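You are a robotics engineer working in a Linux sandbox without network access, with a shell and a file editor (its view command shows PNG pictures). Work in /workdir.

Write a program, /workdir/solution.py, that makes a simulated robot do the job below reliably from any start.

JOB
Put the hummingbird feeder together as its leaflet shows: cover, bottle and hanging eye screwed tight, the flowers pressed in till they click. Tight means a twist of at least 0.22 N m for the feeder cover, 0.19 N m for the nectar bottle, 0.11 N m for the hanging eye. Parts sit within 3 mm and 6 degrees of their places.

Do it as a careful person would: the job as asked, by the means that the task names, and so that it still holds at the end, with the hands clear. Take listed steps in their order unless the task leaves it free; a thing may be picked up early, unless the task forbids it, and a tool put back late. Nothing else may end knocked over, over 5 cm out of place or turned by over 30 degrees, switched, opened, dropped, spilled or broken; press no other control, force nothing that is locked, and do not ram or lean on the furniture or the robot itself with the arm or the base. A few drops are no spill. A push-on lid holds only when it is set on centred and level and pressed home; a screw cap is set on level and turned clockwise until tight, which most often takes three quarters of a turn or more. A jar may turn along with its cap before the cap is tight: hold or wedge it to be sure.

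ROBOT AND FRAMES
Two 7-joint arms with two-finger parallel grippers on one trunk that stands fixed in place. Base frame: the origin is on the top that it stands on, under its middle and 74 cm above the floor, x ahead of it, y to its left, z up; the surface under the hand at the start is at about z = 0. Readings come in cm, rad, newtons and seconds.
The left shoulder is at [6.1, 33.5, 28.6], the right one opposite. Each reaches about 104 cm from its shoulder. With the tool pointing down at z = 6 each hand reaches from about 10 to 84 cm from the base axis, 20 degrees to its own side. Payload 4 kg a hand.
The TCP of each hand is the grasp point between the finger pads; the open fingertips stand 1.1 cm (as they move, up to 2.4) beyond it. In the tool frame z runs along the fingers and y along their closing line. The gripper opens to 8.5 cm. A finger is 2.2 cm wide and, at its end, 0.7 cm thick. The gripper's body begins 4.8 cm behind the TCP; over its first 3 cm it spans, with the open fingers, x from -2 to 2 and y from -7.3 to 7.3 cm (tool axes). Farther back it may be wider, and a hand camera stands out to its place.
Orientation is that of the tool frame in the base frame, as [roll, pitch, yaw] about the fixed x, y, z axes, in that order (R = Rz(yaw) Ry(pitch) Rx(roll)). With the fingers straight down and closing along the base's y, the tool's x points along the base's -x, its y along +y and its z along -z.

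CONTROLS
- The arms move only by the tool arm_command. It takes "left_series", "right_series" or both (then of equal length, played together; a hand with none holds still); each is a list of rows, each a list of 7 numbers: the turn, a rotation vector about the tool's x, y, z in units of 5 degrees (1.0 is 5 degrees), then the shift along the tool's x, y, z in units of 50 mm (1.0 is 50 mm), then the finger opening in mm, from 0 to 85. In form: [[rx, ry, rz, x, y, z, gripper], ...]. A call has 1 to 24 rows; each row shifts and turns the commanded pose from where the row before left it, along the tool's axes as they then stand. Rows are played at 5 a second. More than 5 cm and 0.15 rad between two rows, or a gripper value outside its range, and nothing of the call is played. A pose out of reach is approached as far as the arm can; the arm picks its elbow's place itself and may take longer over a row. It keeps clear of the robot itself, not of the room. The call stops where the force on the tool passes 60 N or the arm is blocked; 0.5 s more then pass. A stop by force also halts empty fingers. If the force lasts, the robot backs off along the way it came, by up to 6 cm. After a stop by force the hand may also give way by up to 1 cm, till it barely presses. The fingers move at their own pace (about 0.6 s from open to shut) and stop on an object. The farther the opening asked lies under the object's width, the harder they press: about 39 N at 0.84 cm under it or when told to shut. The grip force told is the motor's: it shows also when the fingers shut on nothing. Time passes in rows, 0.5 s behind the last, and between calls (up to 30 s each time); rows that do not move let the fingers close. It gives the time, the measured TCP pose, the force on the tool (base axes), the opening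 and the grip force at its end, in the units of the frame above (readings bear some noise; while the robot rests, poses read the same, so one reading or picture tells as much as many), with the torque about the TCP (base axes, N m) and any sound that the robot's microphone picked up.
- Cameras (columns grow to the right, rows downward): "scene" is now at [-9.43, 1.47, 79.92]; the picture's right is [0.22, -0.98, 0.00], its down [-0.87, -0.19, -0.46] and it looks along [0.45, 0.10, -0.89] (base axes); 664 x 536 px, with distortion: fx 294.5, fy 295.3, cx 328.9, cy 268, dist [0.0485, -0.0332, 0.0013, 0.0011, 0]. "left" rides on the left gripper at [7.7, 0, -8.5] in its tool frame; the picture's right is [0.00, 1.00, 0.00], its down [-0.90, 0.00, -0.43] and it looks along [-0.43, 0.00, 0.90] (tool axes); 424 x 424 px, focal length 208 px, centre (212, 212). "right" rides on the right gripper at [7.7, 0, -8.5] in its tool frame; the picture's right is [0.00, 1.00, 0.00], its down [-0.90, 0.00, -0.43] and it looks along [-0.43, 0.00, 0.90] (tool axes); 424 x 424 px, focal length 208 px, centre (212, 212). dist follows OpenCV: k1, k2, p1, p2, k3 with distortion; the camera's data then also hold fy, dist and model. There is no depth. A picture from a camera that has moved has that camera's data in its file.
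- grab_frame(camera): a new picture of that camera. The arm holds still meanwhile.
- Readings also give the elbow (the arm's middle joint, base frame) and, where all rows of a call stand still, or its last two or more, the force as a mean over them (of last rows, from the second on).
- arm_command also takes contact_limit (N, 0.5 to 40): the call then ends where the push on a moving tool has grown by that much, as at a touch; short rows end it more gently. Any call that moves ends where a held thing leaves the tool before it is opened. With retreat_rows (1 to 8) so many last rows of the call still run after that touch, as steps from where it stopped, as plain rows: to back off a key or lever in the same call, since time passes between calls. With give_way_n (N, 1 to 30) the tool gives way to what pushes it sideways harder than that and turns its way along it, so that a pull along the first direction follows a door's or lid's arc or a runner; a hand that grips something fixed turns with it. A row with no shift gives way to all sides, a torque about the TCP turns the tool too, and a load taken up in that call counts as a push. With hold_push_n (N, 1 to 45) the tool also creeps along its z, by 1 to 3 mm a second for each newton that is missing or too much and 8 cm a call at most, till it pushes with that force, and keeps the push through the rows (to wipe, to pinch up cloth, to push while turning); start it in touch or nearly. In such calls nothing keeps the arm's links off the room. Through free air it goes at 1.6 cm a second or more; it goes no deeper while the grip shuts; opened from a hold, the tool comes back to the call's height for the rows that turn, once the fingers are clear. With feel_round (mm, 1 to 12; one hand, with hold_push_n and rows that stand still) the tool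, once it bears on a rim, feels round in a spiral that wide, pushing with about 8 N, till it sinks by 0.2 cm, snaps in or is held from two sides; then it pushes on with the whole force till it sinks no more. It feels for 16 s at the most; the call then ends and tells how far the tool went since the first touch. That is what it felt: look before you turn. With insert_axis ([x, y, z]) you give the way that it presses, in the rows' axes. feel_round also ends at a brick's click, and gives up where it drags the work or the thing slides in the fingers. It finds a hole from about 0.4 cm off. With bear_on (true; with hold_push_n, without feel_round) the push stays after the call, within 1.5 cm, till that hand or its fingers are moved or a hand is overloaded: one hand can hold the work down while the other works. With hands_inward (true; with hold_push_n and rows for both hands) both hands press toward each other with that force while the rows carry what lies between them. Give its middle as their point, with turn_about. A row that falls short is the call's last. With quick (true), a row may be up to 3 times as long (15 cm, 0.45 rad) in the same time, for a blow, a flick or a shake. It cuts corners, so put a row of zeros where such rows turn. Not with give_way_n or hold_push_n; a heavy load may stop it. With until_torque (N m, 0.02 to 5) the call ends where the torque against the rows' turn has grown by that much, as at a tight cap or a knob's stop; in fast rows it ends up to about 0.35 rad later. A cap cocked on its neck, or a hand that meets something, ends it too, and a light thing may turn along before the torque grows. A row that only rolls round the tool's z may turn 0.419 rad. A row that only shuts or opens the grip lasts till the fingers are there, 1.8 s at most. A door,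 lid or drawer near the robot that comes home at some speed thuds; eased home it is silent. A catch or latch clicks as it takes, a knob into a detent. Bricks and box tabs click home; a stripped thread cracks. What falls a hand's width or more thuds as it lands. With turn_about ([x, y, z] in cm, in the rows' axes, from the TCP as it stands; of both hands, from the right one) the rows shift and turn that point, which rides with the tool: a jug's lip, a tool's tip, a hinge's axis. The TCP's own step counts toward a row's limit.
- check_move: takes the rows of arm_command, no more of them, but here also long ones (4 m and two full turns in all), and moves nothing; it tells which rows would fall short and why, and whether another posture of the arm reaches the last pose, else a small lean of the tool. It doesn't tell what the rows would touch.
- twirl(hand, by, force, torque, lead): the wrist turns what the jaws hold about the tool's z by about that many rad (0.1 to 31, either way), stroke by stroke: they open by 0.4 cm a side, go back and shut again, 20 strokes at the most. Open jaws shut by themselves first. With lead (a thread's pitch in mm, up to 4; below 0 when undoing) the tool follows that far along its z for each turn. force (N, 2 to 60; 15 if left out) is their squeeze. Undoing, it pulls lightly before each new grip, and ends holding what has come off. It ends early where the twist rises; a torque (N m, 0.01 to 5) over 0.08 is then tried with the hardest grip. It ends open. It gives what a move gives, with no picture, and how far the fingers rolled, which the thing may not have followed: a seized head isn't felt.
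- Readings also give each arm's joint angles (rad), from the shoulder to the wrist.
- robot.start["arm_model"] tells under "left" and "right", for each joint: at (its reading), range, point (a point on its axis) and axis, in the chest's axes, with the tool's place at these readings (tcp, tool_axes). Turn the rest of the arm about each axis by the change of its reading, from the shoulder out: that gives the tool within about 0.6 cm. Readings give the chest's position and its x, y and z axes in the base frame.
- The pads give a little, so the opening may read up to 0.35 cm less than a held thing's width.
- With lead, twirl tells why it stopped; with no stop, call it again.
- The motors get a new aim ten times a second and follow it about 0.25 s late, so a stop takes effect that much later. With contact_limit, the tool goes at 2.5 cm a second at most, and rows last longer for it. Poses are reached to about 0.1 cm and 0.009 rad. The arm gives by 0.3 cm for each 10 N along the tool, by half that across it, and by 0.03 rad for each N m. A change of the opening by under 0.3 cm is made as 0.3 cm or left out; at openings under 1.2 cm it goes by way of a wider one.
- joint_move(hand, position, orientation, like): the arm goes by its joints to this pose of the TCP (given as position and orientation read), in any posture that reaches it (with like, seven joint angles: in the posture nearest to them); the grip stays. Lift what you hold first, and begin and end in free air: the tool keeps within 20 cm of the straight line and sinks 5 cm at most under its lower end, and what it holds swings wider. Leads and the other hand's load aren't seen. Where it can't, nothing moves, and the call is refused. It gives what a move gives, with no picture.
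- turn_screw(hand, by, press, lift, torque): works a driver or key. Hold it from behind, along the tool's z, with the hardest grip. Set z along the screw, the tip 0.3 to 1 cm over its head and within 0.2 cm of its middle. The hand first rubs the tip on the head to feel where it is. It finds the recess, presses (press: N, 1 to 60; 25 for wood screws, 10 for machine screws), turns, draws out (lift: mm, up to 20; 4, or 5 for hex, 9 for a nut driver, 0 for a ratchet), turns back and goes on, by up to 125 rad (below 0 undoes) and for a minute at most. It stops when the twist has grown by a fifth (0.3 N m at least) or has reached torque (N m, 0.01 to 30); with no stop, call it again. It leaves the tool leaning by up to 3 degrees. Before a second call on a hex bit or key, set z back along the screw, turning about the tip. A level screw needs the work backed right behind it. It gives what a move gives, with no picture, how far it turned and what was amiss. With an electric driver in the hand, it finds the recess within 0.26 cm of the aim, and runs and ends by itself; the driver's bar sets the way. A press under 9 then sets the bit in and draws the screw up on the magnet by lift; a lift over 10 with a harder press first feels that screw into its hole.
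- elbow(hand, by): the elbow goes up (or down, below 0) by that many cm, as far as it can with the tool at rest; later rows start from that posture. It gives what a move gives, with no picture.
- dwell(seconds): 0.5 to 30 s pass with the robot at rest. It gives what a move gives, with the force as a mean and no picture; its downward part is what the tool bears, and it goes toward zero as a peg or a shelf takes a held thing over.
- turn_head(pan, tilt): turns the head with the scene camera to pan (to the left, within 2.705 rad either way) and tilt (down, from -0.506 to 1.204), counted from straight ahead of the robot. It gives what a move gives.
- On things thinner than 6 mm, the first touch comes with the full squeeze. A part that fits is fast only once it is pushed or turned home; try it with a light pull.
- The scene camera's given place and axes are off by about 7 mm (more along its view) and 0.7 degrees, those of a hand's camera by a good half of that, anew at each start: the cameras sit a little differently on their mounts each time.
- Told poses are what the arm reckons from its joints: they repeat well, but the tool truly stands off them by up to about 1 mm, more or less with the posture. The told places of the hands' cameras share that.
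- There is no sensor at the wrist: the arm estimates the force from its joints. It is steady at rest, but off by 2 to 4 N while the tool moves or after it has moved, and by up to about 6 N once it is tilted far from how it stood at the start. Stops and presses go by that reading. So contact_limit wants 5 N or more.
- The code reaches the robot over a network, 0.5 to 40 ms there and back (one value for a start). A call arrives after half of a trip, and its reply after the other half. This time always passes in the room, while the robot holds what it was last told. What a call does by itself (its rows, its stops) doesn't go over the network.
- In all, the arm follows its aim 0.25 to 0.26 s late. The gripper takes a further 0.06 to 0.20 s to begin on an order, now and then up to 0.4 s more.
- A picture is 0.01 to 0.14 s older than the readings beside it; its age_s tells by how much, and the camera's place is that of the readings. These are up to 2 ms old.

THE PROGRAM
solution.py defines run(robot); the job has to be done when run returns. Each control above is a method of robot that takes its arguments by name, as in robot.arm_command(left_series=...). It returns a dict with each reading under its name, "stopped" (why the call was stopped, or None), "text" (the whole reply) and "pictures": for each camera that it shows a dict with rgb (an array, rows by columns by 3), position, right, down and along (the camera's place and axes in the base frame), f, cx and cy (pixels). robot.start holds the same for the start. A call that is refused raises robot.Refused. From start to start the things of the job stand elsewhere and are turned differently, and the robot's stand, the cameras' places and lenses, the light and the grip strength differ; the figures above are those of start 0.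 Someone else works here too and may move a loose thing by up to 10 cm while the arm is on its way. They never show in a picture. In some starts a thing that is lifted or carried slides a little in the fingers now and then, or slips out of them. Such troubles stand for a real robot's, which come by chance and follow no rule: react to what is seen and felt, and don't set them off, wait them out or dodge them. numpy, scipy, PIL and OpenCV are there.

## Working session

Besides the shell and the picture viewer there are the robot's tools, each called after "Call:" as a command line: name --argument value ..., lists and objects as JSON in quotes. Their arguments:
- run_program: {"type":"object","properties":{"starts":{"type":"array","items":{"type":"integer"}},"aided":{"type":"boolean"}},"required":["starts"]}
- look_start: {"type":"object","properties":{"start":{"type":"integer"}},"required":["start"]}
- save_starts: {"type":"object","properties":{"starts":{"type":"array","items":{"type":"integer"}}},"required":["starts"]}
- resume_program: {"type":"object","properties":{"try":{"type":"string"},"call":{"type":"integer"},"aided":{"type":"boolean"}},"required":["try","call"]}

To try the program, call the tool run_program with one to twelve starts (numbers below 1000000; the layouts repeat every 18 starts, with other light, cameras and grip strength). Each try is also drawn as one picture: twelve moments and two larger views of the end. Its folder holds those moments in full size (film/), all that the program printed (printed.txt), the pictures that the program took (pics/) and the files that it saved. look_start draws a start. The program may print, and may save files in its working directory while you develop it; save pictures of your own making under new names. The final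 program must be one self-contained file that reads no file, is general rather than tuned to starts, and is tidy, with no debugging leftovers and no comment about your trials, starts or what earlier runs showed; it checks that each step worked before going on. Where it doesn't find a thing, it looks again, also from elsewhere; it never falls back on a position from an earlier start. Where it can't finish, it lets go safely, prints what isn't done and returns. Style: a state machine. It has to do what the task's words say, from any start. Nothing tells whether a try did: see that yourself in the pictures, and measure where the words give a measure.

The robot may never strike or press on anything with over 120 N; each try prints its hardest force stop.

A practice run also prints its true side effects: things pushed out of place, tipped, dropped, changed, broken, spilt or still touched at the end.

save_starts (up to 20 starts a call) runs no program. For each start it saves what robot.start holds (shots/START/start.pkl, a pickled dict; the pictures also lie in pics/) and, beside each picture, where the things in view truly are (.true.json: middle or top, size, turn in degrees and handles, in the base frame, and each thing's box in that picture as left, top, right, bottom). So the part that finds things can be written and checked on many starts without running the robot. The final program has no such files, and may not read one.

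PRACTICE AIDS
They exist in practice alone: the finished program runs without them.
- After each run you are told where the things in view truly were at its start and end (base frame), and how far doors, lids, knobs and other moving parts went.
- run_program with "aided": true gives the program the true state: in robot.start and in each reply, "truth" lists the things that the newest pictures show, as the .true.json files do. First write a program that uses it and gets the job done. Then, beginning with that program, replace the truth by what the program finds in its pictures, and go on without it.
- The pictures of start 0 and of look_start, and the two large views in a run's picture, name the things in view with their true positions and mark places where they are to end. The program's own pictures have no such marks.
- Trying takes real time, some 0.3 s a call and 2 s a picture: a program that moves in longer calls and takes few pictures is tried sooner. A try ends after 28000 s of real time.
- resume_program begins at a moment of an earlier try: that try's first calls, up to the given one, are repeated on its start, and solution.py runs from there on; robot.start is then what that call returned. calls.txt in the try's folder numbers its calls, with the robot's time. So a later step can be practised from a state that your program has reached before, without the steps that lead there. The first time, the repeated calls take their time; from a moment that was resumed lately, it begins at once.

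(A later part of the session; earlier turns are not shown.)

```bash
cd /workdir; cat src/c_vision.py src/d_finding.py
```

```text
# ---------------------------------------------------------------- shapes, as lists of coloured convex pieces

RED, YELLOW, BRASS, WHITE, GLASS, STEEL, HOLE, TEAL, HIDDEN = range(1, 10)
HOLE_RING = 4.3
HOLE_ANGLES = np.arange(5) * TURN / 5


def drum(colour, low, high, radius, top_radius=None, at=0.0):
    count = 48 if radius > 2 else 20
    circle = heading(np.arange(count) * TURN / count)
    return [(colour, np.vstack([circle * radius + UP * low, circle * (top_radius or radius) + UP * high]) + at)]


def corners(xs, ys, zs):
    return np.array([(x, y, z) for x in xs for y in ys for z in zs], float)


def hoop(colour, low, high, inner, outer, count=40):
    ends = [heading(vec(k, k + 1) * TURN / count) for k in range(count)]
    return [(colour, np.vstack([end * r + UP * z for r in (inner, outer) for z in (low, high)])) for end in ends]


def wire_loop(colour, height, radius, wire, count=14):
    """A torus that stands in the x-z plane."""
    section = heading(np.arange(10) * TURN / 10) * wire + [radius, 0, 0]
    sections = [section @ rot([0, TURN * k / count, 0]).T + UP * height for k in range(count + 1)]
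    return [(colour, np.vstack(pair)) for pair in zip(sections, sections[1:])]


def shifted(shape, by):
    return [(colour, points + by) for colour, points in shape]


def gripper_pieces(gap):
    """Convex sets of points, in the tool frame, that cover what the gripper hides from its own camera."""
    tip, y = finger_tip(gap), gap / 2
    pad = corners((-1.15, 1.15), (y, y + 1.4), (tip - 0.6, tip - 3.9))
    knuckle = corners((-1.4, 1.4), (y, y + 3.1), (tip - 4.3, tip - 5.6))
    link, root = corners((-2, 2), (y - 0.4, y + 1.2), (tip - 3, tip - 4.2)), corners((-2, 2), (0.6, 6.6), (-6, -8))
    side = [np.vstack([corners((-1.1, 1.1), (y, y + 0.8), (tip,)), pad]), np.vstack([pad[1::2], knuckle]),
            np.vstack([link, knuckle, root])]
    body = np.vstack([corners((-2, 2), (-2.2, 2.2), (-4.6,)), corners((-3, 3), (-4.2, 4.2), (-6.5, -8))])
    return side + [points * [1, -1, 1] for points in side] + [body]


BOARD_SHAPE = [(TEAL, corners((-17, 17), (-35, 35), (-0.8, 0)))]
LEAFLET_SHAPE = [(WHITE, np.array([(z / 2, y, z) for y in (-21, 21) for z in (0.6, 26.5)]))]
HOLDER_SHAPE = hoop(WHITE, 1.2, 1.5, 1.7, 2.1, 24)
SLEEVE_SHAPE = hoop(WHITE, 1.1, 1.3, 0.42, 0.92, 12)
BASIN_SHAPE = drum(RED, 0, 0.6, 6.3) + drum(RED, 0.6, 3.4, 5.65)
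HOOPS_SHAPE = hoop(RED, 0.25, 1, 5.8, 6.32) + hoop(RED, 0.15, 1, 7.82, 8.45)
RING_SHAPE = HOOPS_SHAPE + [(RED, corners((6.2, 7.9), (-0.22, 0.22), (0.4, 0.9)) @ rot(UP * angle).T)
                            for angle in HOLE_ANGLES]
LID_SHAPE = drum(RED, 0, 1.4, 6.26) + drum(RED, 1.4, 3.4, 2.1)
HOLE_SHAPES = [drum(HOLE, 1.4, 1.4, 0.36, at=heading(angle) * HOLE_RING) for angle in HOLE_ANGLES]
COVER_SHAPE = sum(HOLE_SHAPES, LID_SHAPE)
FLOWER_SHAPE = (drum(YELLOW, 0, 1.15, 0.35) + drum(WHITE, 1.15, 1.65, 0.55, 1.17) + drum(WHITE, 1.65, 2.25, 1.19)
                + drum(YELLOW, 2.2, 2.4, 0.48))
CAP_SHAPE = drum(RED, 12.15, 13.22, 2.875) + drum(STEEL, 13.22, 16.7, 0.26)
BOTTLE_SHAPE = (drum(GLASS, 0, 2.2, 1.52) + drum(GLASS, 2.2, 3.9, 1.52, 2.66) + drum(GLASS, 3.9, 4.6, 2.66, 2.82)
                + drum(GLASS, 4.6, 12.15, 2.82) + CAP_SHAPE)
MOAT_SHAPE = drum(RED, 0, 2.2, 2.45, 2.71)
EYE_SHAPE = drum(BRASS, 0, 1.9, 0.77) + wire_loop(BRASS, 3.17, 1.19, 0.3)


# ---------------------------------------------------------------- pictures

def ramp(values, zero, one):
    return np.clip((values - zero) / (one - zero), 0, 1)


def disc(size):
    return cv2.getStructuringElement(cv2.MORPH_ELLIPSE, (size, size))


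def sample(image, pixels):
    """The image, read between its pixels."""
    grid = pixels.reshape(-1, pixels.shape[-2], 2).astype(np.float32)
    values = cv2.remap(image, grid, None, cv2.INTER_LINEAR, borderMode=cv2.BORDER_REPLICATE)
    return values.reshape(pixels.shape[:-1] + image.shape[2:])


class Camera:
    """What is learnt about a hand camera: how it sits on its mount, and its colour cast."""

    def __init__(self):
        self.mount = Pose(np.zeros(3), np.eye(3))
        self.cast = None
        self.calibrated = False


class View:
    """One picture of a hand camera."""

    def __init__(self, picture, camera, tool, gap):
        self.camera, self.tool = camera, tool
        axes = np.stack([picture['right'], picture['down'], picture['along']], 1)
        self.told = Pose(vec(*picture['position']), Rotation.from_matrix(axes).as_matrix())
        self.focal, self.centre = picture['f'], vec(picture['cx'], picture['cy'])
        self.rgb = cv2.GaussianBlur(picture['rgb'].astype(np.float32), (0, 0), 0.6) + 4
        self.size = np.array(self.rgb.shape[1::-1])
        self.colours = self.classify()
        self.blind = np.zeros(self.rgb.shape[:2], np.uint8)
        for points in gripper_pieces(gap):
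            cv2.fillConvexPoly(self.blind, cv2.convexHull(np.int32(self.project(tool.place(points)))), 1)
        self.blind = cv2.dilate(self.blind, np.ones((5, 5) if camera.calibrated else (21, 21))) > 0

    def classify(self):
        """For each colour, how well every pixel matches it."""
        red, green, blue = cv2.split(self.rgb)
        warm, cool = np.log(red / green), np.log(blue / green)
        teal = (warm < -0.35) & (np.abs(cool) < 0.3)
        if self.camera.cast is None and teal.mean() > 0.05:
            self.camera.cast = np.median(warm[teal]) + 0.55, np.median(cool[teal])
        cast = self.camera.cast or (0, 0)
        warm, cool = warm - cast[0], cool - cast[1]
        around = cv2.morphologyEx(red, cv2.MORPH_CLOSE, disc(19))
        rough = cv2.morphologyEx(np.log(green), cv2.MORPH_GRADIENT, disc(3))
        wood = ramp(warm, -0.1, 0.02) * ramp(cool, -0.55, -0.42) * ramp(rough, 0.3, 0.15)
        wood = cv2.dilate(cv2.erode(wood, disc(7)), disc(9))
        lit = ramp(green / np.percentile(green, 80), 0.45, 0.7)
        return {RED: ramp(warm + 0.6 * np.minimum(cool, 0), 0.25, 0.7),
                YELLOW: ramp(-cool, 0.38, 0.65) * ramp(warm, 0.75, 0.55),
                BRASS: ramp(warm, -0.4, -0.15) * ramp(warm, 0.75, 0.55) * ramp(cool, -0.05, -0.18) * (1 - wood),
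                WHITE: ramp(warm, -0.4, -0.15) * ramp(warm - cool, 0.36, 0.2) * lit,
                GLASS: ramp(warm, -0.48, -0.38) * ramp(warm, 0.08, -0.02) * lit,
                STEEL: ramp(warm, -0.4, -0.15) * ramp(warm, 0.7, 0.25) * ramp(cool, -0.25, -0.1),
                HOLE: ramp(red / around, 0.85, 0.45),
                TEAL: ramp(warm, -0.15, -0.4)}

    @property
    def pose(self):
        return self.told @ self.camera.mount

    def carried_to(self, tool):
        """The same camera with the hand at another pose, to tell what would be in sight from there."""
        view = copy(self)
        view.tool, view.told = tool, tool @ self.tool.inverse() @ self.told
        return view

    def project(self, points):
        pose = self.pose
        local = (points - pose.p) @ pose.R
        return local[..., :2] / np.maximum(local[..., 2:], 0.3) * self.focal + self.centre

    def inside(self, pixels):
        return ((pixels > 2) & (pixels < self.size - 3)).all(-1)

    def paint(self, things):
        """A picture of the things, (shape, pose) each: per pixel the nearest piece's colour, plus 16 for
        all things but the first; and the outline of each of the first thing's pieces."""
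        labels, pieces, outlines = np.zeros(self.size[::-1], np.uint8), [], []
        eye = self.pose.p
        for number, (shape, pose) in enumerate(things):
            points = pose.place(np.vstack([piece for _, piece in shape]))
            pixels, first = self.project(points).astype(np.float32), 0
            for colour, piece in shape:
                hull = first + cv2.convexHull(pixels[first:first + len(piece)], returnPoints=False)[:, 0]
                depth = np.linalg.norm(pose.p + pose.axis * (piece[0, 2] + piece[-1, 2]) / 2 - eye)
                pieces.append((depth, colour + 16 * (number > 0 and colour != HIDDEN), pixels[hull]))
                first += len(piece)
                if number == 0 and colour != HIDDEN:
                    outlines.append((colour, points[hull], pixels[hull]))
        for _, label, polygon in sorted(pieces, key=lambda piece: -piece[0]):
            cv2.fillConvexPoly(labels, np.round(polygon * 8).astype(np.int32), label, shift=3)
        labels[self.blind] = HIDDEN
        return labels, outlines

    def contrast(self, things):
        """Per colour of the first thing: how much better it fills its silhouette than the border round it,
        and how many pixels of it are in sight."""
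        labels, outlines = self.paint(things)
        extent = np.vstack([pixels for _, _, pixels in outlines])
        (left, top), (right, bottom) = np.clip([extent.min(0) - 6, extent.max(0) + 6], 0, self.size).astype(int)
        labels, result = labels[top:bottom, left:right], {}
        for colour in {colour for colour, _, _ in outlines}:
            own, seen = labels == colour, self.colours[colour][top:bottom, left:right]
            if own.sum() > 3:
                border = cv2.dilate(own.astype(np.uint8), np.ones((7, 7))) & (labels % 16 != colour) & (labels != HIDDEN)
                result[colour] = seen[own].mean() - seen[border > 0].sum() / max(border.sum(), 1), own.sum()
        return result

    def contour(self, things):
        """Points on the first thing's visible contour, with their outward normals in the picture and colours."""
        labels, outlines = self.paint(things)
        colours = np.concatenate([np.full(len(points), colour) for colour, points, _ in outlines])
        starts, ends = (np.vstack([np.roll(points, -k, 0) for _, points, _ in outlines]) for k in (0, 1))
        sides = self.project(ends) - self.project(starts)
        lengths = np.linalg.norm(sides, axis=1)
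        along = np.arange(0.1, lengths.sum(), max(1.5, lengths.sum() / 2500))
        side = np.searchsorted(np.cumsum(lengths), along)
        share = (np.cumsum(lengths)[side] - along) / lengths[side]
        points = ends[side] + (starts - ends)[side] * share[:, None]
        normals, colours, pixels = unit(sides[side][:, ::-1] * [1, -1]), colours[side], self.project(points)
        inner, outer = (labels[tuple(np.clip(np.round(pixels + normals * way), 0, self.size - 1).astype(int).T[::-1])]
                        for way in (-0.8, 1.8))
        free = self.inside(pixels) & (inner == colours) & (outer % 16 != colours) & (outer != HIDDEN)
        return points[free], normals[free], colours[free]

    def edges(self, points, normals, colours, reach):
        """For each contour point, how far along its normal the picture has a matching edge, and how clear it is."""
        steps = np.arange(-reach - 1.5, reach + 1.6, 0.5)
        pixels = self.project(points)[:, None] + normals[:, None] * steps[:, None]
        rgb, match = sample(self.rgb, pixels), np.zeros(pixels.shape[:2])
        for colour in set(colours):
            match[colours == colour] = sample(self.colours[colour], pixels[colours == colour])
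        change = np.linalg.norm(rgb[:, 2:-4] - rgb[:, 4:-2], axis=-1) / rgb[:, 3:-3].max(-1) ** 0.25
        gate = ramp(match[:, :-6] - match[:, 6:], 0.1, 0.5)
        strength, steps, rows = change * gate, steps[3:-3], np.arange(len(points))
        peaks = strength[:, 1:-1] * (strength[:, 1:-1] >= np.maximum(strength[:, :-2], strength[:, 2:]))
        best = 1 + (peaks * np.exp(-0.7 * (steps[1:-1] / reach) ** 2)).argmax(1)
        before, peak, after = (strength[rows, best + k] for k in (-1, 0, 1))
        offset = steps[best] + 0.25 * np.clip((after - before) / np.maximum(2 * peak - before - after, 1e-6), -2, 2)
        return offset, gate[rows, best] * (peaks.max(1) > 0)


def nudged(pose, change):
    return Pose(pose.p + change[:3], rot(change[3:]) @ pose.R)


def fit(shape, prior, spread, views, others=(), start=None, axes=np.eye(3), reaches=(8, 5, 3, 2), mount_spread=None):
    """The pose at which the shape's contour lies best on the edges in the views, and the share of the contour
    that the views confirm. `spread` tells how far it may be from the prior: shifts and turns along `axes`.
    With a `mount_spread` the camera's place on its mount is corrected too. Blur may widen each colour a little."""
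    pose, camera, frame = start or prior, views[0].camera, np.kron(np.eye(2), axes)
    stiffness = block_diag(frame @ np.diag(1 / np.square(spread)) @ frame.T, np.eye(HIDDEN) / 0.4 ** 2,
                           np.diag(1 / np.square(mount_spread or [])))
    for reach in reaches:
        rows = []
        for view in views:
            points, normals, colours = view.contour([(shape, pose), *others])
            if len(points):
                eye = view.pose
                local = (points - eye.p) @ eye.R
                slope = np.c_[normals, -(normals * local[:, :2]).sum(1) / local[:, 2]] * view.focal / local[:, 2:]
                pull = slope @ eye.R.T
                rows.append(np.c_[pull, np.cross(points - pose.p, pull), np.eye(HIDDEN)[colours],
                                  -slope, -np.cross(local, slope), *view.edges(points, normals, colours, reach),
                                  1 / np.sqrt(1 + np.bincount(colours)[colours] / 6)])
        if not rows:
            return prior, 0.0
        slopes, (offsets, clear, share) = np.vstack(rows)[:, :len(stiffness)], np.vstack(rows)[:, -3:].T
        astray = np.r_[pose.p - prior.p, rotvec(pose.R @ prior.R.T), np.zeros(HIDDEN),
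                       camera.mount.p, rotvec(camera.mount.R)][:len(stiffness)]
        miss = offsets
        for width in (reach, reach / 2, reach / 3, reach / 3):
            weights = clear * share / 0.6 ** 2 / (1 + (miss / max(width, 1.0)) ** 2) ** 2
            change = np.linalg.solve(slopes.T * weights @ slopes + stiffness,
                                     slopes.T @ (weights * offsets) - stiffness @ astray)
            miss = offsets - slopes @ change
        pose = nudged(pose, change[:6])
        if mount_spread:
            camera.mount = camera.mount @ Pose(change[-6:-3], rot(change[-3:]))
    return pose, float(np.average((clear > 0.5) & (np.abs(miss) < 1.1), weights=share))


# ---------------------------------------------------------------- the parts

@dataclass
class Rest:
    """A way in which a part can lie: its lean, a point on its axis and that point's height over the support,
    the inner and outer radius of the patch of colour that it then shows, and the turns worth trying."""
    lean: float
    anchor: float
    height: float
    band: tuple
    turns: np.ndarray = (0.0,)

    def pose(self, spot, support, turn):
        R = rot(UP * turn) @ rot([self.lean, 0, 0])
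        return Pose(vec(*spot[:2], support + self.height) - R[:, 2] * self.anchor, R)


FIFTH_ROUND = np.arange(8) * TURN / 40
ALL_ROUND = np.arange(24) * TURN / 24


@dataclass(eq=False)
class Grasp:
    """A way to hold a part: at `height` on its axis, with the tool tilted from that axis and rolled round it.
    The point held lies `depth` behind the fingertips, `aside` of the pads' middle and `outward` of the axis."""
    height: float
    width: float
    opening: float
    tilt: float
    depth: float
    aside: float = 0.0
    cost: float = 0.0
    rolls: np.ndarray = tuple(ALL_ROUND)
    outward: float = 0.0

    def tool(self, roll):
        """The tool's pose in the part's frame."""
        R = tool_axes(roll, self.tilt)
        return Pose(UP * self.height + R @ [self.aside, self.outward, self.depth - finger_tip(self.width)], R)


def both_ways(height, width, opening, *ways):
    """Grasps from rows of tilt, depth, aside and cost, with the camera on the high side or on the low side."""
    return [Grasp(height, width, opening, sign * tilt, depth, sign * aside, cost + 0.1 * (sign < 0))
            for tilt, depth, aside, cost in ways for sign in ((1, -1) if tilt else (1,))]


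@dataclass(eq=False)
class Kind:
    """A kind of part. `profile` holds the top and the radius of each of its sections."""
    name: str
    shape: list
    colour: int
    profile: list
    rests: list
    grasps: list = ()
    least_score: float = 0.35

    @property
    def length(self):
        return self.profile[-1][0]

    @property
    def radius(self):
        return max(radius for _, radius in self.profile)

    @property
    def rims(self):
        """Points on the part's outside, in its own frame."""
        lows = [0] + [top for top, _ in self.profile]
        return np.vstack([heading(ALL_ROUND[::2]) * radius + UP * z for low, (top, radius) in zip(lows, self.profile)
                          for z in np.linspace(low, top, 2 + int((top - low) / 4))])


BASIN = Kind('nectar basin', BASIN_SHAPE, RED, [(0.6, 6.3), (3.4, 5.7)], [Rest(0, 2, 2, (0, 6.3))])
RING = Kind('perch ring', RING_SHAPE, RED, [(1, 8.5)], [Rest(0, 0.7, 0.7, (5.7, 8.5), FIFTH_ROUND)],
            [Grasp(0.6, 0.72, 1.4, 0, 0.25, rolls=HOLE_ANGLES + TURN / 10 + side * np.pi / 2, outward=side * 8.15)
             for side in (1, -1)])
COVER = Kind('feeder cover', COVER_SHAPE, RED, [(1.4, 6.25), (3.4, 2.1)], [Rest(0, 1.2, 1.2, (0, 6.3), FIFTH_ROUND)],
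             both_ways(2.6, 4.2, 6, (0, 0.85, 0, 0), (0.35, 0.6, 0.3, 2)))
FLOWER = Kind('flower', FLOWER_SHAPE, YELLOW, [(1.15, 0.35), (2.4, 1.25)],
              [Rest(0, 2.3, 2.3, (0, 0.6)), Rest(np.pi / 2, 0.6, 1.2, (0, 0.6), ALL_ROUND),
               Rest(np.pi, 0.5, 1.9, (0, 0.6))],
              both_ways(1.98, 2.45, 3.7, (0, 0.45, 0, 0), (0.3, 0.45, 0.3, 0.3), (0.55, 0.45, 0.5, 0.6),
                        (0.8, 0.4, 0.6, 1), (0.85, 0.35, -0.2, 1.5), (1.1, 0.45, 0, 1.5), (1.35, 0.6, 0, 2),
                        (1.57, 0.7, 0, 2), (1.95, 0.5, 0.2, 2.5), (2.35, 0.3, 0, 3)), 0.3)
BOTTLE = Kind('nectar bottle', BOTTLE_SHAPE, RED, [(2.2, 1.55), (13.25, 2.88), (16.7, 0.3)],
              [Rest(0, 13, 13, (0, 2.9)), Rest(np.pi / 2, 12.65, 2.85, (0, 1.2), ALL_ROUND)],
              both_ways(12.65, 5.75, 7.6, (0, 1.8, 0, 0))
              + [grasp for height, cost in ((8.2, 1), (6.6, 1.2), (10, 1.4)) for grasp in both_ways(
                  height, 5.65, 7.2, (1.1, 0.9, 0, cost), (1.33, 0.9, 0, cost + 0.1), (1.57, 0.9, 0, cost + 0.2))
                 + both_ways(height, 5.65, 7.2, (1.9, 0.9, 0, cost + 0.8))], 0.17)
MOAT = Kind('ant moat', MOAT_SHAPE, RED, [(2.2, 2.7)],
            [Rest(0, 1.6, 1.6, (0, 2.7)), Rest(1.48, 1.1, 2.6, (0, 2), ALL_ROUND), Rest(np.pi, 1.1, 1.1, (0, 2.7))],
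            both_ways(1.5, 5.35, 6.8, (0, 0.9, 0, 0), (0.35, 0.8, 0.2, 0.4), (0.75, 0.7, 0.3, 1), (1.0, 0.7, 0.3, 1.5),
                      (1.57, 0.9, 0, 2), (2.35, 0.6, 0, 2.5)))
EYE = Kind('hanging eye', EYE_SHAPE, BRASS, [(1.9, 0.8), (4.8, 1.5)],
           [Rest(0, 2.4, 2.4, (0, 1.5), ALL_ROUND[:12]), Rest(1.76, 2.4, 0.7, (0, 2), ALL_ROUND)],
           [Grasp(3.3, 0.63, 4.2, tilt, 0.9 - abs(tilt), cost=abs(tilt), rolls=(0, np.pi)) for tilt in (0, 0.4, -0.4)]
           + both_ways(0.8, 1.58, 3.2, (1.57, 0.6, 0, 1), (1.4, 0.45, -0.1, 1.1), (1.76, 0.6, 0, 1.2),
                       (1.57, 0.4, 0, 1.5), (2.0, 0.35, 0, 2)), 0.42)
HOLDER = Kind('holder', HOLDER_SHAPE, WHITE, [(1.5, 2.1)], [Rest(0, 1.5, 1.5, (1.6, 2.2))], least_score=0.15)
SLEEVE = Kind('sleeve', SLEEVE_SHAPE, WHITE, [(1.3, 0.95)], [Rest(0, 1.3, 1.3, (0, 0.9))], least_score=0.15)


@dataclass(eq=False)
class Part:
    kind: Kind
    pose: Pose
    score: float = 0.0

    @property
    def middle(self):
        return self.pose.place(UP * self.kind.length / 2)

    @property
    def thing(self):
        return self.kind.shape, self.pose

    @property
    def blocks(self):
        """Upright cylinders that cover the part."""
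        blocks, low, slope = [], 0, np.sin(self.pose.lean)
        for top, radius in self.kind.profile:
            steps = np.linspace(low, top, 2 + int((top - low) * slope / radius))
            blocks += [block(point, point[2] + radius * slope, radius=radius) for point in self.pose.place(np.outer(steps, UP))]
            low = top
        return blocks


# ---------------------------------------------------------------- finding things

def mosaic(views, colour, xs, ys, height, known=()):
    """How well the level plane at this height matches the colour, where no known thing hides it."""
    grid = np.stack([*np.meshgrid(xs, ys, indexing='ij'), np.full((len(xs), len(ys)), height)], -1)
    total, count = np.zeros((2, len(xs), len(ys)))
    for view in views:
        pixels = view.project(grid)
        hidden = cv2.dilate((view.paint(known)[0] > 0).astype(np.float32), np.ones((3, 3)))
        seen = view.inside(pixels) * (1 - sample(hidden, pixels))
        total, count = total + seen * sample(view.colours[colour], pixels), count + seen
    return total / np.maximum(count, 1)


def spots(views, colour, band, height, area, known):
    """The places at which a round patch or a band of the colour stands out, the clearest first."""
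    cell = 0.25
    xs, ys = (np.arange(low, high, cell) for low, high in zip(*area))
    steps = np.arange(-int((band[1] + 1.6) / cell), int((band[1] + 1.6) / cell) + 1) * cell
    radii = np.hypot(*np.meshgrid(steps, steps))
    patch = (radii >= band[0]) & (radii <= band[1])
    border = ((radii > band[1] + 0.5) & (radii < band[1] + 1.6)) | (radii < band[0] - 0.7)
    response = cv2.filter2D(mosaic(views, colour, xs, ys, height, known), -1,
                            patch / patch.sum() - border / border.sum(), borderType=cv2.BORDER_CONSTANT)
    peaks = np.argwhere((response >= cv2.dilate(response, np.ones((9, 9)))) & (response > 0.06))
    return [vec(xs[i], ys[j]) for i, j in sorted(peaks, key=lambda peak: -response[tuple(peak)])]


def clearest(views, part, count):
    """The views that show most of the part."""
    def worth(view):
        pixels = view.project(part.pose.place(part.kind.rims))
        columns, rows = np.clip(pixels, 0, view.size - 1).astype(int).T
        return np.mean(view.inside(pixels) & ~view.blind[rows, columns]) ** 2 / np.linalg.norm(view.pose.p - part.middle)
    return [view for view in sorted(views, key=worth, reverse=True)[:count] if worth(view) > 0.003]


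def likeness(thing, views, others=()):
    """How well the views show the thing's colours where they should be: 1 is perfect."""
    results = [view.contrast([thing, *others]) for view in views]
    means = [np.average([result[colour][0] for result in results if colour in result],
                        weights=[result[colour][1] for result in results if colour in result])
             for colour in {colour for result in results for colour in result}]
    return (np.mean(means) + np.min(means)) / 2 if means else 0.0


class Table:
    """The board, what is fixed on it, and the zones round it that the arms keep out of."""

    def __init__(self, views):
        xs, ys = np.arange(0, 75, 0.25), np.arange(-50, 75, 0.25)
        teal = mosaic(views, TEAL, xs, ys, BOARD_TOP)
        inner, outer = (cv2.boxFilter(teal, -1, tuple((8 * (BOARD_HALF[::-1] + rim) + 1).astype(int)), normalize=False,
                                      borderType=cv2.BORDER_CONSTANT) for rim in (0, 1))
        i, j = np.unravel_index((2 * inner - outer).argmax(), teal.shape)
        self.board, share = fit(BOARD_SHAPE, Pose(vec(xs[i], ys[j], BOARD_TOP), np.eye(3)), [1, 1, *[1e-3] * 4], views)
        if share < 0.05:
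            raise Setback('the board is not in sight')
        self.leaflet, _ = fit(LEAFLET_SHAPE, self.board.moved(vec(17.7, 0, -BOARD_TOP)), [0.1, 3, *[1e-3] * 4], views,
                              reaches=(30, 20, 10, 5, 3))
        self.holder = Part(HOLDER, self.board.moved(vec(11.5, -30, 0)))
        self.sleeves = [Part(SLEEVE, self.board.moved(vec(-7.05, 12.5 + 5 * k, 0))) for k in range(5)]
        x, y = self.board.p[:2]
        self.surroundings = [block((x, y + 50), 11.5, (19, 13.3)), block((x + 8, y - 47), 4.5, (12, 11)),
                             block((x - 11.9, y - 44), 3.3, (4.6, 6.5))]
        self.surroundings += [block(self.leaflet.p + [z / 2 + 10, 0, 0], z + 3, (10, 21)) for z in range(0, 27, 3)]
        self.blocks = self.surroundings + [block((x, y), BOARD_TOP, BOARD_HALF), block((x + 2.5, y - 31), 2.5, radius=0.3)]

    def support(self, point):
        return BOARD_TOP if (np.abs(point[:2] - self.board.p[:2]) < BOARD_HALF).all() else TABLE_TOP

    def is_open(self, spot):
        return clearance(np.array([[*spot[:2], 1.0, 0.0]]), self.surroundings) > 0


def measure(part, views, table, others=(), reaches=(8, 5, 3, 2)):
    """Fits the part near its pose; it is taken to rest flat wherever the pictures agree with that."""
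    kind = part.kind
    rest = min(kind.rests, key=lambda rest: abs(rest.lean - part.pose.lean))
    shape, to_anchor = shifted(kind.shape, -UP * rest.anchor), Pose(UP * rest.anchor, np.eye(3))
    start = part.pose @ to_anchor
    across = np.cross(UP, start.axis) if 0.5 < rest.lean < 2.5 else start.R[:, 0]
    flat = rest.pose(start.p, table.support(start.p), bearing(across)) @ to_anchor
    tipping = 0.02 if kind is FLOWER else 0.2
    loose, share = fit(shape, flat, [2, 2, 0.6, tipping, tipping, 0.5], views, others, start, reaches=reaches)
    flat = Pose(vec(*loose.p[:2], table.support(loose.p) + rest.height), flat.R)
    firm, firm_share = fit(shape, flat, [2, 2, 0.03, 0.005, 0.005, 0.5], views, others, loose, reaches=(4, 3, 2))
    pose, share = (firm, firm_share) if firm_share > share - 0.08 else (loose, share)
    pose = pose @ to_anchor.inverse()
    return Part(kind, pose, likeness((kind.shape, pose), views, others) * (0.5 + share / 2))


def search(kind, views, table, known, area, count=6):
    """The parts of this kind that the views show in the area, the clearest first."""
    found, scenery = [], [part.thing for part in known] + [(LEAFLET_SHAPE, table.leaflet)]
    for rest in kind.rests:
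        height = rest.height + 0.6 + 0.5 * kind.radius * np.sin(rest.lean)
        for spot in list(filter(table.is_open, spots(views, kind.colour, rest.band, height, area, scenery)))[:count]:
            guesses = [Part(kind, rest.pose(spot, table.support(spot), turn)) for turn in rest.turns]
            near = clearest(views, guesses[0], 3)
            others = [part.thing for part in known if flat_distance(part.middle, spot) < 22]
            guesses.sort(key=lambda guess: -likeness(guess.thing, near[:2], others))
            found += [measure(guess, near, table, others) for guess in guesses[:2] if near]
    found = sorted((part for part in found if part.score > kind.least_score),
                   key=lambda part: 0.03 * part.pose.lean - part.score)
    return [part for k, part in enumerate(found)
            if all(flat_distance(part.middle, better.middle) > 1.5 * kind.radius for better in found[:k])]


def around(point, reach):
    return point[:2] - reach, point[:2] + reach
```

```bash
cd /workdir; cat src/e_scene.py src/g_job.py dev.py build.py
```

```text
# ---------------------------------------------------------------- the feeder and what lies about

@dataclass
class Joint:
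    """Where a part sits on the feeder: the height of its foot over the basin's when it is set on and when it is
    home, how much higher it stops if it misses, how far off it may be, and the push under which it is screwed."""
    set_on: float
    home: float
    entry: float
    play: float
    turns: float = 0.0
    push: float = 0.0


JOINTS = {RING: Joint(0.6, 0.6, 2.8, 0.15),
          COVER: Joint(2.9, 2.4, 0.5, 0.14, 1.0, 11),
          FLOWER: Joint(2.6, 2.6, 1.2, 0.0),
          BOTTLE: Joint(4.55, 3.85, 1.25, 0.14, 2.3, 9),
          MOAT: Joint(17.1, 17.1, 3.45, 0.13),
          EYE: Joint(19.9, 19.3, 0.65, 0.12, 6.0, 7)}
WHOLE_TABLE = (0, -50), (72, 66)


@dataclass(eq=False)
class Seat:
    """A place to put a part: a point of its axis (`anchor`) goes to `offset` in the carrier's frame."""
    carrier: Part
    offset: np.ndarray
    entry: float = 0.0
    play: float = 0.0
    lean: float = 0.0
    anchor: float = 0.0
    hole: int = None

    def tool(self, held, azimuth):
        """The tool's pose that puts a part here which has the pose `held` in the tool's frame."""
        tilt = np.arctan2(held.axis[0], -held.axis[2])
        R = tool_axes(azimuth, tilt - np.sign(tilt) * self.lean)
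        if self.lean == 0:
            R = rot(np.cross(R @ held.axis, UP)) @ R
        return Pose(self.carrier.pose.place(self.offset) - R @ held.place(UP * self.anchor), R)


class Scene:
    """What is known of the things on the table."""

    def __init__(self):
        self.table = None
        self.feeder = None
        self.mounted = {}
        self.flowers = set()
        self.loose = []

    def blocks(self, without=None):
        if self.feeder is None:
            return [block((30, 0), 18, (40, 90))] + [block((58 + z / 2, 0), z + 7, (10, 90)) for z in (14, 21)]
        parts = [self.feeder, self.table.holder, *self.table.sleeves, *self.loose]
        parts += [self.on_feeder(FLOWER, hole) for hole in self.flowers]
        return self.table.blocks + [b for part in parts if part is not without for b in part.blocks]

    def things(self, near, without=None):
        """What else may show in a picture of this place."""
        parts = [self.feeder, self.table.holder, *self.table.sleeves, *self.loose]
        return [part.thing for part in parts
                if part is not without and flat_distance(part.middle, near) < 9 + part.kind.radius + part.middle[2]]

    def seat(self, kind, hole=None):
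        joint = JOINTS[kind]
        beside = 0 if hole is None else heading(HOLE_ANGLES[hole]) * HOLE_RING
        return Seat(self.feeder, UP * self.mounted.get(kind, joint.set_on) + beside, joint.entry, joint.play, hole=hole)

    def on_feeder(self, kind, hole=None):
        return Part(kind, self.feeder.pose @ Pose(self.seat(kind, hole).offset, np.eye(3)))

    def feeder_kind(self, without=None):
        """The basin with what is on it so far."""
        shape, profile = list(BASIN_SHAPE), list(BASIN.profile)
        lid = sum((HOLE_SHAPES[hole] for hole in range(5) if hole not in self.flowers), LID_SHAPE)
        glass = [(HIDDEN if colour == GLASS else colour, points) for colour, points in BOTTLE_SHAPE]
        for kind, pieces in ((RING, HOOPS_SHAPE), (COVER, lid), (BOTTLE, glass), (MOAT, MOAT_SHAPE), (EYE, EYE_SHAPE[:1])):
            if kind in self.mounted and kind is not without:
                shape += shifted(pieces, UP * self.mounted[kind])
                profile += [(self.mounted[kind] + top, radius) for top, radius in kind.profile]
        for hole in self.flowers:
            shape += shifted(FLOWER_SHAPE[2:], self.seat(FLOWER, hole).offset)
        turns = np.arange(40) * TURN / 40 if 0 < len(self.flowers) < 5 else FIFTH_ROUND
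        return Kind('feeder', shape, RED, sorted(profile),
                    [Rest(0, 2, 2, (0, 6.3), turns if COVER in self.mounted else (0.0,))], least_score=0.15)

    def mount(self, kind, height):
        """Notes that the part is on the feeder at this height, or with None that it is not."""
        self.mounted = {other: at for other, at in {**self.mounted, kind: height}.items() if at is not None}
        self.feeder.kind = self.feeder_kind()

    def relocate(self, part, views, held=()):
        """Brings the pose of a part, the feeder or a fixture up to date; tells how far it has moved."""
        others, guesses = self.things(part.middle, part) + list(held), [part]
        if part is self.feeder and COVER in self.mounted:
            guesses = [Part(part.kind, part.pose.turned(UP * turn)) for turn in wrap(FIFTH_ROUND, TURN / 5)]
        found = measure(max(guesses, key=lambda guess: likeness(guess.thing, views[-1:], others)), views, self.table, others)
        if found.score < max(part.kind.least_score, 0.6 * part.score) and part.kind not in (HOLDER, SLEEVE):
            known = [other for other in [self.feeder, *self.loose] if other is not part]
            known += [Part(replace(BASIN, shape=shape), pose) for shape, pose in held]
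            found = max([found] + search(part.kind, views, self.table, known, around(part.middle, 20), 3),
                        key=lambda candidate: candidate.score)
        if found.score < part.kind.least_score:
            raise Setback(f'the {part.kind.name} is not where it was')
        moved = np.linalg.norm(found.middle - part.middle) + 2 * np.linalg.norm(found.pose.axis - part.pose.axis)
        part.pose, part.score = found.pose, found.score * (part is not self.feeder)
        return moved

    def take_stock(self, views):
        """Finds the feeder and every part that is still to go on it."""
        self.table = Table(views)
        feeders = search(self.feeder.kind, views, self.table, [], around(self.feeder.middle, 18), 3)
        if not feeders:
            raise Setback('the feeder is not in sight')
        self.feeder.pose = min(feeders, key=lambda found: flat_distance(found.middle, self.feeder.middle)).pose
        self.loose = []
        for kind in (RING, COVER, BOTTLE, MOAT, FLOWER, EYE):
            wanted = 5 - len(self.flowers) if kind is FLOWER else int(kind not in self.mounted)
            if wanted:
                known = [self.feeder, *self.loose]
                self.loose += search(kind, views, self.table, known, WHOLE_TABLE, 5 + 2 * wanted)[:wanted]

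    def stands(self, part):
        """Seats away from the feeder in which a part of this kind stands upright."""
        if part.kind is BOTTLE:
            return [Seat(self.table.holder, 0 * UP, 1.5, 0.25)]
        if part.kind is FLOWER:
            return [Seat(sleeve, 0.1 * UP, 1.2, 0.12) for sleeve in self.table.sleeves[1:] if all(
                flat_distance(other.middle, sleeve.middle) > other.kind.radius + 2.5
                for other in [self.feeder, *self.loose] if other is not part)]
        return [] if part.kind is EYE else self.free_spots(part, part.kind.rests[0])

    def beds(self, part):
        """Seats in which a part of this kind lies on its side."""
        return [seat for rest in part.kind.rests if 1 < rest.lean < 2 for seat in self.free_spots(part, rest)]

    def free_spots(self, part, rest):
        """The two roomiest places on the board, for the part at this rest."""
        board, kind = self.table.board, part.kind
        grid = corners(np.arange(-8, 9, 2), np.arange(-26, 27, 2), (0,))
        blocks = [b for b in self.blocks(part) if b[5] > BOARD_TOP] + [block(self.feeder.middle, 9, radius=9)]
        spheres = np.c_[board.place(grid) + [0, 0, 0.1], np.zeros(len(grid))][:, None]
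        room = np.minimum(clearance(spheres + [0, 0, 99, 0], [(*b[:5], 200) for b in blocks]),
                          (BOARD_HALF - np.abs(grid[:, :2])).min(1)) - max(kind.radius, np.sin(rest.lean) * kind.length / 2)
        first = room.argmax()
        second = np.where(flat_distance(grid, grid[first]) > 12, room, -9).argmax()
        anchor, height = (kind.length / 2, rest.height) if rest.lean else (0, 0)
        return [Seat(Part(None, board), grid[k] + UP * height, lean=rest.lean, anchor=anchor)
                for k in (first, second) if room[k] > 0.5]


# ---------------------------------------------------------------- the job

class State(Enum):
    SURVEY = 'look the table over'
    RING = 'put the perch ring over the basin'
    COVER = 'set the cover on'
    TIGHTEN_COVER = 'screw the cover tight'
    FLOWERS = 'press the flowers in'
    BOTTLE = 'set the bottle in'
    TIGHTEN_BOTTLE = 'screw the bottle tight'
    MOAT = 'put the ant moat over the stud'
    EYE = 'set the hanging eye on'
    TIGHTEN_EYE = 'screw the hanging eye tight'
    CHECK = 'check the feeder'
    RECOVER = 'recover'
    FINISH = 'clear the hands'


class Job:
    """The state machine. Each handler does its step and gives the next state, or raises a Setback."""
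    MOST_SETBACKS = 7

    def __init__(self, robot):
        self.scene = Scene()
        self.hands = Hands(robot, self.scene)
        self.setbacks = Counter()
        self.surveys = 0
        self.handlers = {
            State.SURVEY: self.survey,
            State.RING: self.put_ring,
            State.COVER: lambda: self.put_on(COVER),
            State.TIGHTEN_COVER: lambda: self.tighten(COVER),
            State.FLOWERS: self.put_flower,
            State.BOTTLE: lambda: self.put_on(BOTTLE),
            State.TIGHTEN_BOTTLE: lambda: self.tighten(BOTTLE),
            State.MOAT: lambda: self.put_on(MOAT),
            State.EYE: lambda: self.put_on(EYE),
            State.TIGHTEN_EYE: lambda: self.tighten(EYE),
            State.CHECK: self.check,
            State.RECOVER: self.recover}

    def steps_left(self):
        """The leaflet's steps that are not done yet, in their order."""
        mounted = self.scene.mounted
        home = {kind for kind, height in mounted.items() if height == JOINTS[kind].home}
        steps = [(State.RING, RING in mounted), (State.COVER, COVER in mounted), (State.TIGHTEN_COVER, COVER in home),
                 (State.FLOWERS, len(self.scene.flowers) == 5), (State.BOTTLE, BOTTLE in mounted),
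                 (State.TIGHTEN_BOTTLE, BOTTLE in home), (State.MOAT, MOAT in mounted), (State.EYE, EYE in mounted),
                 (State.TIGHTEN_EYE, EYE in home)]
        return [state for state, done in steps if not done]

    def next_step(self):
        return (self.steps_left() + [State.CHECK])[0]

    def run(self):
        state = State.SURVEY
        while state is not State.FINISH:
            print(f'step: {state.value}')
            try:
                state = self.handlers[state]()
            except Setback as setback:
                print(f'setback: {setback}')
                self.setbacks[state] += 1
                state = State.RECOVER if self.setbacks[state] < self.MOST_SETBACKS else State.FINISH
        self.finish()

    # ---- looking the table over

    def survey(self):
        """Pictures of the whole table from both hands, each time from other places."""
        scene, hands, views = self.scene, self.hands, []
        aside, swivel = ((0, 0), (7, 0.6), (-7, -0.6))[self.surveys % 3]
        self.surveys += 1
        for arm in sorted(hands.arms, key=lambda arm: (arm.is_parked, arm.side == 'left')):
            first, second = (42, 16) if arm.side == 'left' else (-2, -26)
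            for x, y, tilt in ((39, first, 0), (35, first, -0.45), (35, second, -0.45), (39, second, 0)):
                poses = [Pose(vec(x, y + aside, z), tool_axes(np.pi + swivel, tilt)) for z in (29, 33, 37)]
                views += hands.view_from(arm, poses, np.arange(3))
        if scene.feeder is None:
            self.find_basin(views)
        for arm in sorted(hands.arms, key=lambda arm: arm.is_parked):
            if not arm.camera.calibrated:
                views += self.calibrate(arm, [view for view in views if view.camera is arm.camera])
        scene.take_stock(views)
        return self.next_step()

    def find_basin(self, views):
        """Of the two wide red discs, the basin is the one that shows no holes."""
        table, discs = Table(views), []
        for found in search(replace(BASIN, least_score=0.2), views, table, [], WHOLE_TABLE, 3):
            covers = search(COVER, clearest(views, found, 1), table, [], around(found.middle, 9), 1)
            discs.append((found.score - max([cover.score for cover in covers], default=0), found))
        if not discs:
            raise Setback('the basin is not in sight')
        self.scene.table, self.scene.feeder = table, max(discs, key=lambda disc: disc[0])[1]
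        self.scene.feeder.kind, self.scene.feeder.score = self.scene.feeder_kind(), 0
        self.scene.loose = [Part(Kind('unknown', BASIN_SHAPE, RED, [(17, 3)], []), self.scene.table.holder.pose)]

    def calibrate(self, arm, views):
        """Finds how the hand's camera sits on its mount, from pictures of the basin taken from three sides."""
        basin, close = self.scene.feeder, []
        for azimuth, distance in ((np.pi + 1.5, 11), (np.pi, 15), (np.pi - 1.5, 11)):
            close += self.hands.view_of(arm, basin.middle, distance, azimuth)
        flat = Pose(vec(*basin.pose.p[:2], BOARD_TOP), np.eye(3))
        pose, share = fit(BASIN_SHAPE, flat, [3, 3, 0.01, 0.002, 0.002, 0.002], views + close,
                          reaches=(20, 14, 8, 5, 3, 2, 2), mount_spread=[0.5] * 3 + [0.01] * 3)
        if len(close) < 2 or share < 0.6:
            self.scene.feeder, arm.camera.mount = None, Camera().mount
            raise Setback(f'the pictures of the {arm.side} camera do not agree')
        basin.pose, arm.camera.calibrated = pose, True
        return close

    # ---- the leaflet's steps

    def fetch(self, kind, seats):
        """Takes a part of this kind in a grip that suits one of the seats; where it lies so that no grip does,
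        it is first stood up or laid down elsewhere."""
        scene, hands = self.scene, self.hands
        for _ in range(7):
            parts = sorted((part for part in scene.loose if part.kind is kind), key=lambda part: part.middle[0])
            if not parts:
                raise Setback(f'no {kind.name} is in sight')
            choices = (hands.plans(part, places(part)) for places in (lambda _: seats, scene.stands, scene.beds) for part in parts)
            plan = hands.take(next(filter(None, choices), []))
            if plan and plan.seats is seats:
                return
            if plan:
                hands.put_aside(plan.seats)
        raise Setback(f'the {kind.name} does not come into a useful grip')

    def put_ring(self):
        """Clears what lies where the ring is to go, then puts the ring over the basin."""
        scene, hands = self.scene, self.hands
        for part in scene.loose:
            if part.kind is not RING and flat_distance(part.pose.place(part.kind.rims), scene.feeder.middle).min() < RING.radius + 0.3:
                plan = hands.take(hands.plans(part, scene.stands(part)) or hands.plans(part, scene.beds(part)))
                if plan:
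                    hands.put_aside(plan.seats)
                else:
                    self.setbacks[State.RING] += 0.5
                return State.RING if self.setbacks[State.RING] < self.MOST_SETBACKS else State.FINISH
        return self.put_on(RING)

    def put_on(self, kind):
        scene, hands = self.scene, self.hands
        seats = [scene.seat(kind)]
        self.fetch(kind, seats)
        hands.lower_into(*hands.carry(seats))
        arm = hands.hold.arm
        part = hands.release()
        scene.mount(kind, JOINTS[kind].set_on)
        if not JOINTS[kind].turns:
            hands.find_on_feeder(part, hands.view_of(arm, part.middle, 9 + kind.radius))
            if part.score < 0.4:
                scene.mount(kind, None)
                raise Setback(f'the {kind.name} does not sit in its place')
        return self.next_step()

    def tighten(self, kind):
        scene, hands = self.scene, self.hands
        hands.screw(scene.on_feeder(kind))
        scene.mount(kind, JOINTS[kind].home)
        arm = min(hands.arms, key=lambda arm: arm.is_parked)
        scene.relocate(scene.feeder, hands.view_of(arm, scene.on_feeder(kind).pose.place(UP * kind.length), 9))
        return self.next_step()

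    def put_flower(self):
        scene, hands = self.scene, self.hands
        seats = [scene.seat(FLOWER, hole) for hole in range(5) if hole not in scene.flowers]
        self.fetch(FLOWER, seats)
        seat, tool = hands.carry(seats)
        clicked = hands.press_in(seat, tool)
        hands.release()
        if not (clicked or hands.press_home(scene.on_feeder(FLOWER, seat.hole))):
            raise Setback('the flower has not clicked in')
        scene.flowers.add(seat.hole)
        scene.feeder.kind = scene.feeder_kind()
        return self.next_step()

    def check(self):
        return State.FINISH

    # ---- when something went wrong, and at the end

    def recover(self):
        self.free_hands()
        return State.SURVEY

    def free_hands(self):
        """Puts down what is still held, opens the fingers and lifts the working hand clear."""
        hands, scene = self.hands, self.scene
        hold = hands.hold
        if hold and hold.arm.gap > 0.2:
            hold.arm.shift(3 * UP)
            hands.put_aside(scene.stands(hold.part) + scene.beds(hold.part))
        hands.hold = None
        for arm in hands.arms:
            arm.load = NO_LOAD
            if not arm.is_parked:
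                arm.set_opening(min(arm.gap + 1.2, 8.5))
                arm.play(line(arm.pose, backed(arm.pose, LOOK_OFFSETS[3]), 1.5))

    def finish(self):
        try:
            self.free_hands()
            for arm in self.hands.arms:
                arm.park()
        except Setback as setback:
            print(f'setback: {setback}')
        left = ', '.join(state.value for state in self.steps_left())
        print(f'not done: {left}' if left else 'the feeder is put together')


def run(robot):
    Job(robot).run()


# ======== dev hooks
import pickle, time, traceback, builtins, functools
np.set_printoptions(precision=2,suppress=True,linewidth=200)
G=dict(n=0,calls=0,truth=None,job=None)
def log(*a):
    j=G['job']; builtins.print(f"[{G['calls']} {j.hands.arms[0].link.last['t']:.0f}s]" if j else '',*[('%.2f'%x if isinstance(x,float) else x) for x in a])
print=log
def hook(cls,name):
    def deco(f):
        raw=cls.__dict__[name] if cls else None
        orig=getattr(cls,name) if cls else globals()[name]
        w=lambda *a,**k:f(orig,*a,**k)
        if cls: setattr(cls,name,staticmethod(w) if isinstance(raw,staticmethod) else w)
        else: globals()[name]=w
    return deco
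def true(kind,near):
    ts=[t for t in G['truth'] or [] if kind.name.split()[-1] in t['name'].split()[-1] or (kind.name=='feeder' and 'basin' in t['name'])]
    return min(ts,key=lambda t:np.linalg.norm(vec(*t['centre'])-near)) if ts else None
def err(kind,pose):
    if kind is None: return ''
    mid=pose.place(UP*(1.7 if kind.name=='feeder' else kind.length/2)); t=true(kind,mid)
    return f"{kind.name.split()[-1]} {mid} lean {np.degrees(pose.lean):.0f}"+(f" ERR {mid-t['centre']} t{t['tilt']}" if t else '')
@hook(Link,'call')
def _(o,self,control,**k):
    r=o(self,control,**k); G['calls']+=1
    if r.get('truth'): G['truth']=r['truth']
    G['reply']=r
    for x in r['text'].split('\n'):
        if 'heard' in x or 'reach' in x or 'limit of' in x: log('   !',x[:160])
    if r['stopped'] and 'contact_limit' not in k and 'until_torque' not in k: log('   ! stopped',r['stopped'][:200])
    return r
@hook(Arm,'look')
def _(o,self):
    v=o(self); p=G['reply']['pictures'][self.side]; v.n=G['calls']
    ok,png=cv2.imencode('.png',p['rgb'])
    pickle.dump(dict({k:x for k,x in p.items() if k!='rgb'},png=png,truth=G['truth'],tool=(v.tool.p,v.tool.R),gap=self.gap,side=self.side,mount=(self.camera.mount.p,self.camera.mount.R),cast=self.camera.cast),open('v%04d.pkl'%G['calls'],'wb'))
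    return v
@hook(Arm,'travel')
def _(o,self,goal,then=()):
    t0=time.process_time()
    try: return o(self,goal,then)
    except NoWay as e:
        log('   noway',self.side,self.pose.p,'->',goal.p,e,'cpu',time.process_time()-t0)
        pickle.dump(dict(side=self.side,last={k:x for k,x in self.link.last.items() if k!='pictures'},goal=(goal.p,goal.R),then=[(x.p,x.R) for x in then],blocks=self.obstacles(),load=self.load,opening=self.opening),open('noway%04d.pkl'%G['calls'],'wb')); raise
@hook(Scene,'relocate')
def _(o,self,part,views,held=()):
    m=o(self,part,views,held); log('  seen',err(part.kind,part.pose),'moved',m,'score',G.get('score',0.)); return m
@hook(None,'measure')
def _(o,*a,**k):
    p=o(*a,**k); G['score']=float(p.score); return p
@hook(Scene,'take_stock')
def _(o,self,views):
    o(self,views); T=[t for v in views for t in pickle.load(open('v%04d.pkl'%v.n,'rb'))['truth'] or []]; G['truth']=T
    for p in self.loose: log('  stock',err(p.kind,p.pose),float(p.score))
@hook(Hands,'approach')
def _(o,self,plans,then=()):
    p,v=o(self,plans,then); log('  plan',p.arm.side,p.part.kind.name,'tilt',float(p.grasp.tilt),'h',p.grasp.height,'cost',float(p.cost),'tool z',p.tool.axis,'to',*{(s.carrier.kind.name if s.carrier.kind else 'spot') for s in p.seats}); return p,v
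@hook(Hands,'close_on')
def _(o,self,plan,tool):
    o(self,plan,tool); log('  gap',plan.arm.gap)
@hook(Hands,'look_at_held')
def _(o,self,*a):
    b=self.hold.pose; v=o(self,*a); h=self.hold; log('  held',err(h.part.kind,v.tool@h.pose),'change',h.pose.p-b.p,'%.1f deg'%np.degrees(np.linalg.norm(h.pose.axis-b.axis))); return v
@hook(Hands,'lower_into')
def _(o,self,seat,tool):
    G['touch']=[]; arm=self.hold.arm
    try: o(self,seat,tool)
    finally: log('  lowered',[round(float(z-tool.p[2]),2) for z in G['touch']],'at',arm.pose.p-tool.p,'tool z',tool.axis)
@hook(Hands,'press_in')
def _(o,self,seat,tool):
    G['touch']=[]; arm=self.hold.arm
    try: return o(self,seat,tool)
    finally: log('  pressed',[round(float(z-tool.p[2]),2) for z in G['touch']],'at',arm.pose.p-tool.p,'tool z',tool.axis)
@hook(Arm,'touch')
def _(o,self,*a,**k):
    r=o(self,*a,**k); G.setdefault('touch',[]).append(self.pose.p[2]); return r
@hook(Arm,'play')
def _(o,self,path,**k):
    b=self.pose; r=o(self,path,**k)
    if 'hold_push_n' in k: log('   push',k['hold_push_n'],'feel' if 'feel_round' in k else '','rows',len(path),'d',self.pose.p-b.p,'F',self.reading('ft_force'),'Tz',float(self.reading('wrist_torque')[2]),(r['stopped'] or '')[:30])
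    return r
@hook(Hands,'screw')
def _(o,self,part):
    t=o(self,part); log('  turned',float(t/TURN)); return t
@hook(Hands,'find_on_feeder')
def _(o,self,part,views):
    o(self,part,views); log('  on feeder',err(part.kind,part.pose),'share',float(part.score))
KINDS={k.name:k for k in (RING,COVER,FLOWER,BOTTLE,MOAT,EYE)}
@hook(Job,'next_step')
def _(o,self):
    s=self.scene; P=lambda p:(p.p,p.R)
    pickle.dump(dict(calls=G['calls'],board=P(s.table.board),table={k:v for k,v in s.table.__dict__.items() if k in('surroundings','blocks')},leaflet=P(s.table.leaflet),feeder=P(s.feeder.pose),mounted={k.name:h for k,h in s.mounted.items()},flowers=s.flowers,
        loose=[(p.kind.name,P(p.pose),p.score) for p in s.loose],arms=[(P(a.camera.mount),a.camera.cast,a.opening) for a in self.hands.arms]),open('state%04d.pkl'%G['calls'],'wb'))
    return o(self)
def restore(job,d):
    s=job.scene; t=s.table=Table.__new__(Table); t.__dict__.update(d['table']); t.board=Pose(*d['board']); t.leaflet=Pose(*d['leaflet'])
    t.holder=Part(HOLDER,t.board.moved(vec(11.5,-30,0))); t.sleeves=[Part(SLEEVE,t.board.moved(vec(-7.05,12.5+5*k,0))) for k in range(5)]
    s.mounted={KINDS[k]:h for k,h in d['mounted'].items()}; s.flowers=d['flowers']; s.feeder=Part(BASIN,Pose(*d['feeder'])); s.feeder.kind=s.feeder_kind()
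    s.loose=[Part(KINDS[n],Pose(*p),sc) for n,p,sc in d['loose']]
    for a,(m,c,op) in zip(job.hands.arms,d['arms']): a.camera.mount=Pose(*m); a.camera.cast=c; a.camera.calibrated=True; a.opening=op
    G['calls']=d['calls']; job.surveys=1
def run(robot):
    if 'left_position' not in robot.start or 'arm_model' not in robot.start: robot.start=dict(RESUME['start'],**dict(robot.dwell(seconds=.5)))
    job=G['job']=Job(robot)
    if RESUME:
        restore(job,RESUME); first=job.handlers[State.SURVEY]
        def once(): job.handlers[State.SURVEY]=first; return job.next_step()
        job.handlers[State.SURVEY]=once
    job.MOST_SETBACKS=MOST
    try: job.run()
    except Exception: log(traceback.format_exc()[-900:])
    log('cpu',time.process_time())
import sys,glob,pickle,base64
# build.py final | dev [most] [run/stateNNNN]
src=''.join(open(f).read() for f in sorted(glob.glob('src/?_*.py')))
if sys.argv[1]=='dev':
    src+=open('dev.py').read()+'MOST=%s\n'%(sys.argv[2] if len(sys.argv)>2 else 7)
    if len(sys.argv)>3:
        d=pickle.load(open(f'runs/{sys.argv[3]}.pkl','rb')); st=pickle.load(open('shots/%d/start.pkl'%(int(sys.argv[3].split('/')[0].split('start')[1])%18),'rb'))
        d['start']={k:st[k] for k in ('arm_model','chest position','chest axes')}
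        src+='import base64\nRESUME=pickle.loads(base64.b64decode(%r))\n'%base64.b64encode(pickle.dumps(d))
    else: src+='RESUME=None\n'
open('solution.py','w').write(src)
```

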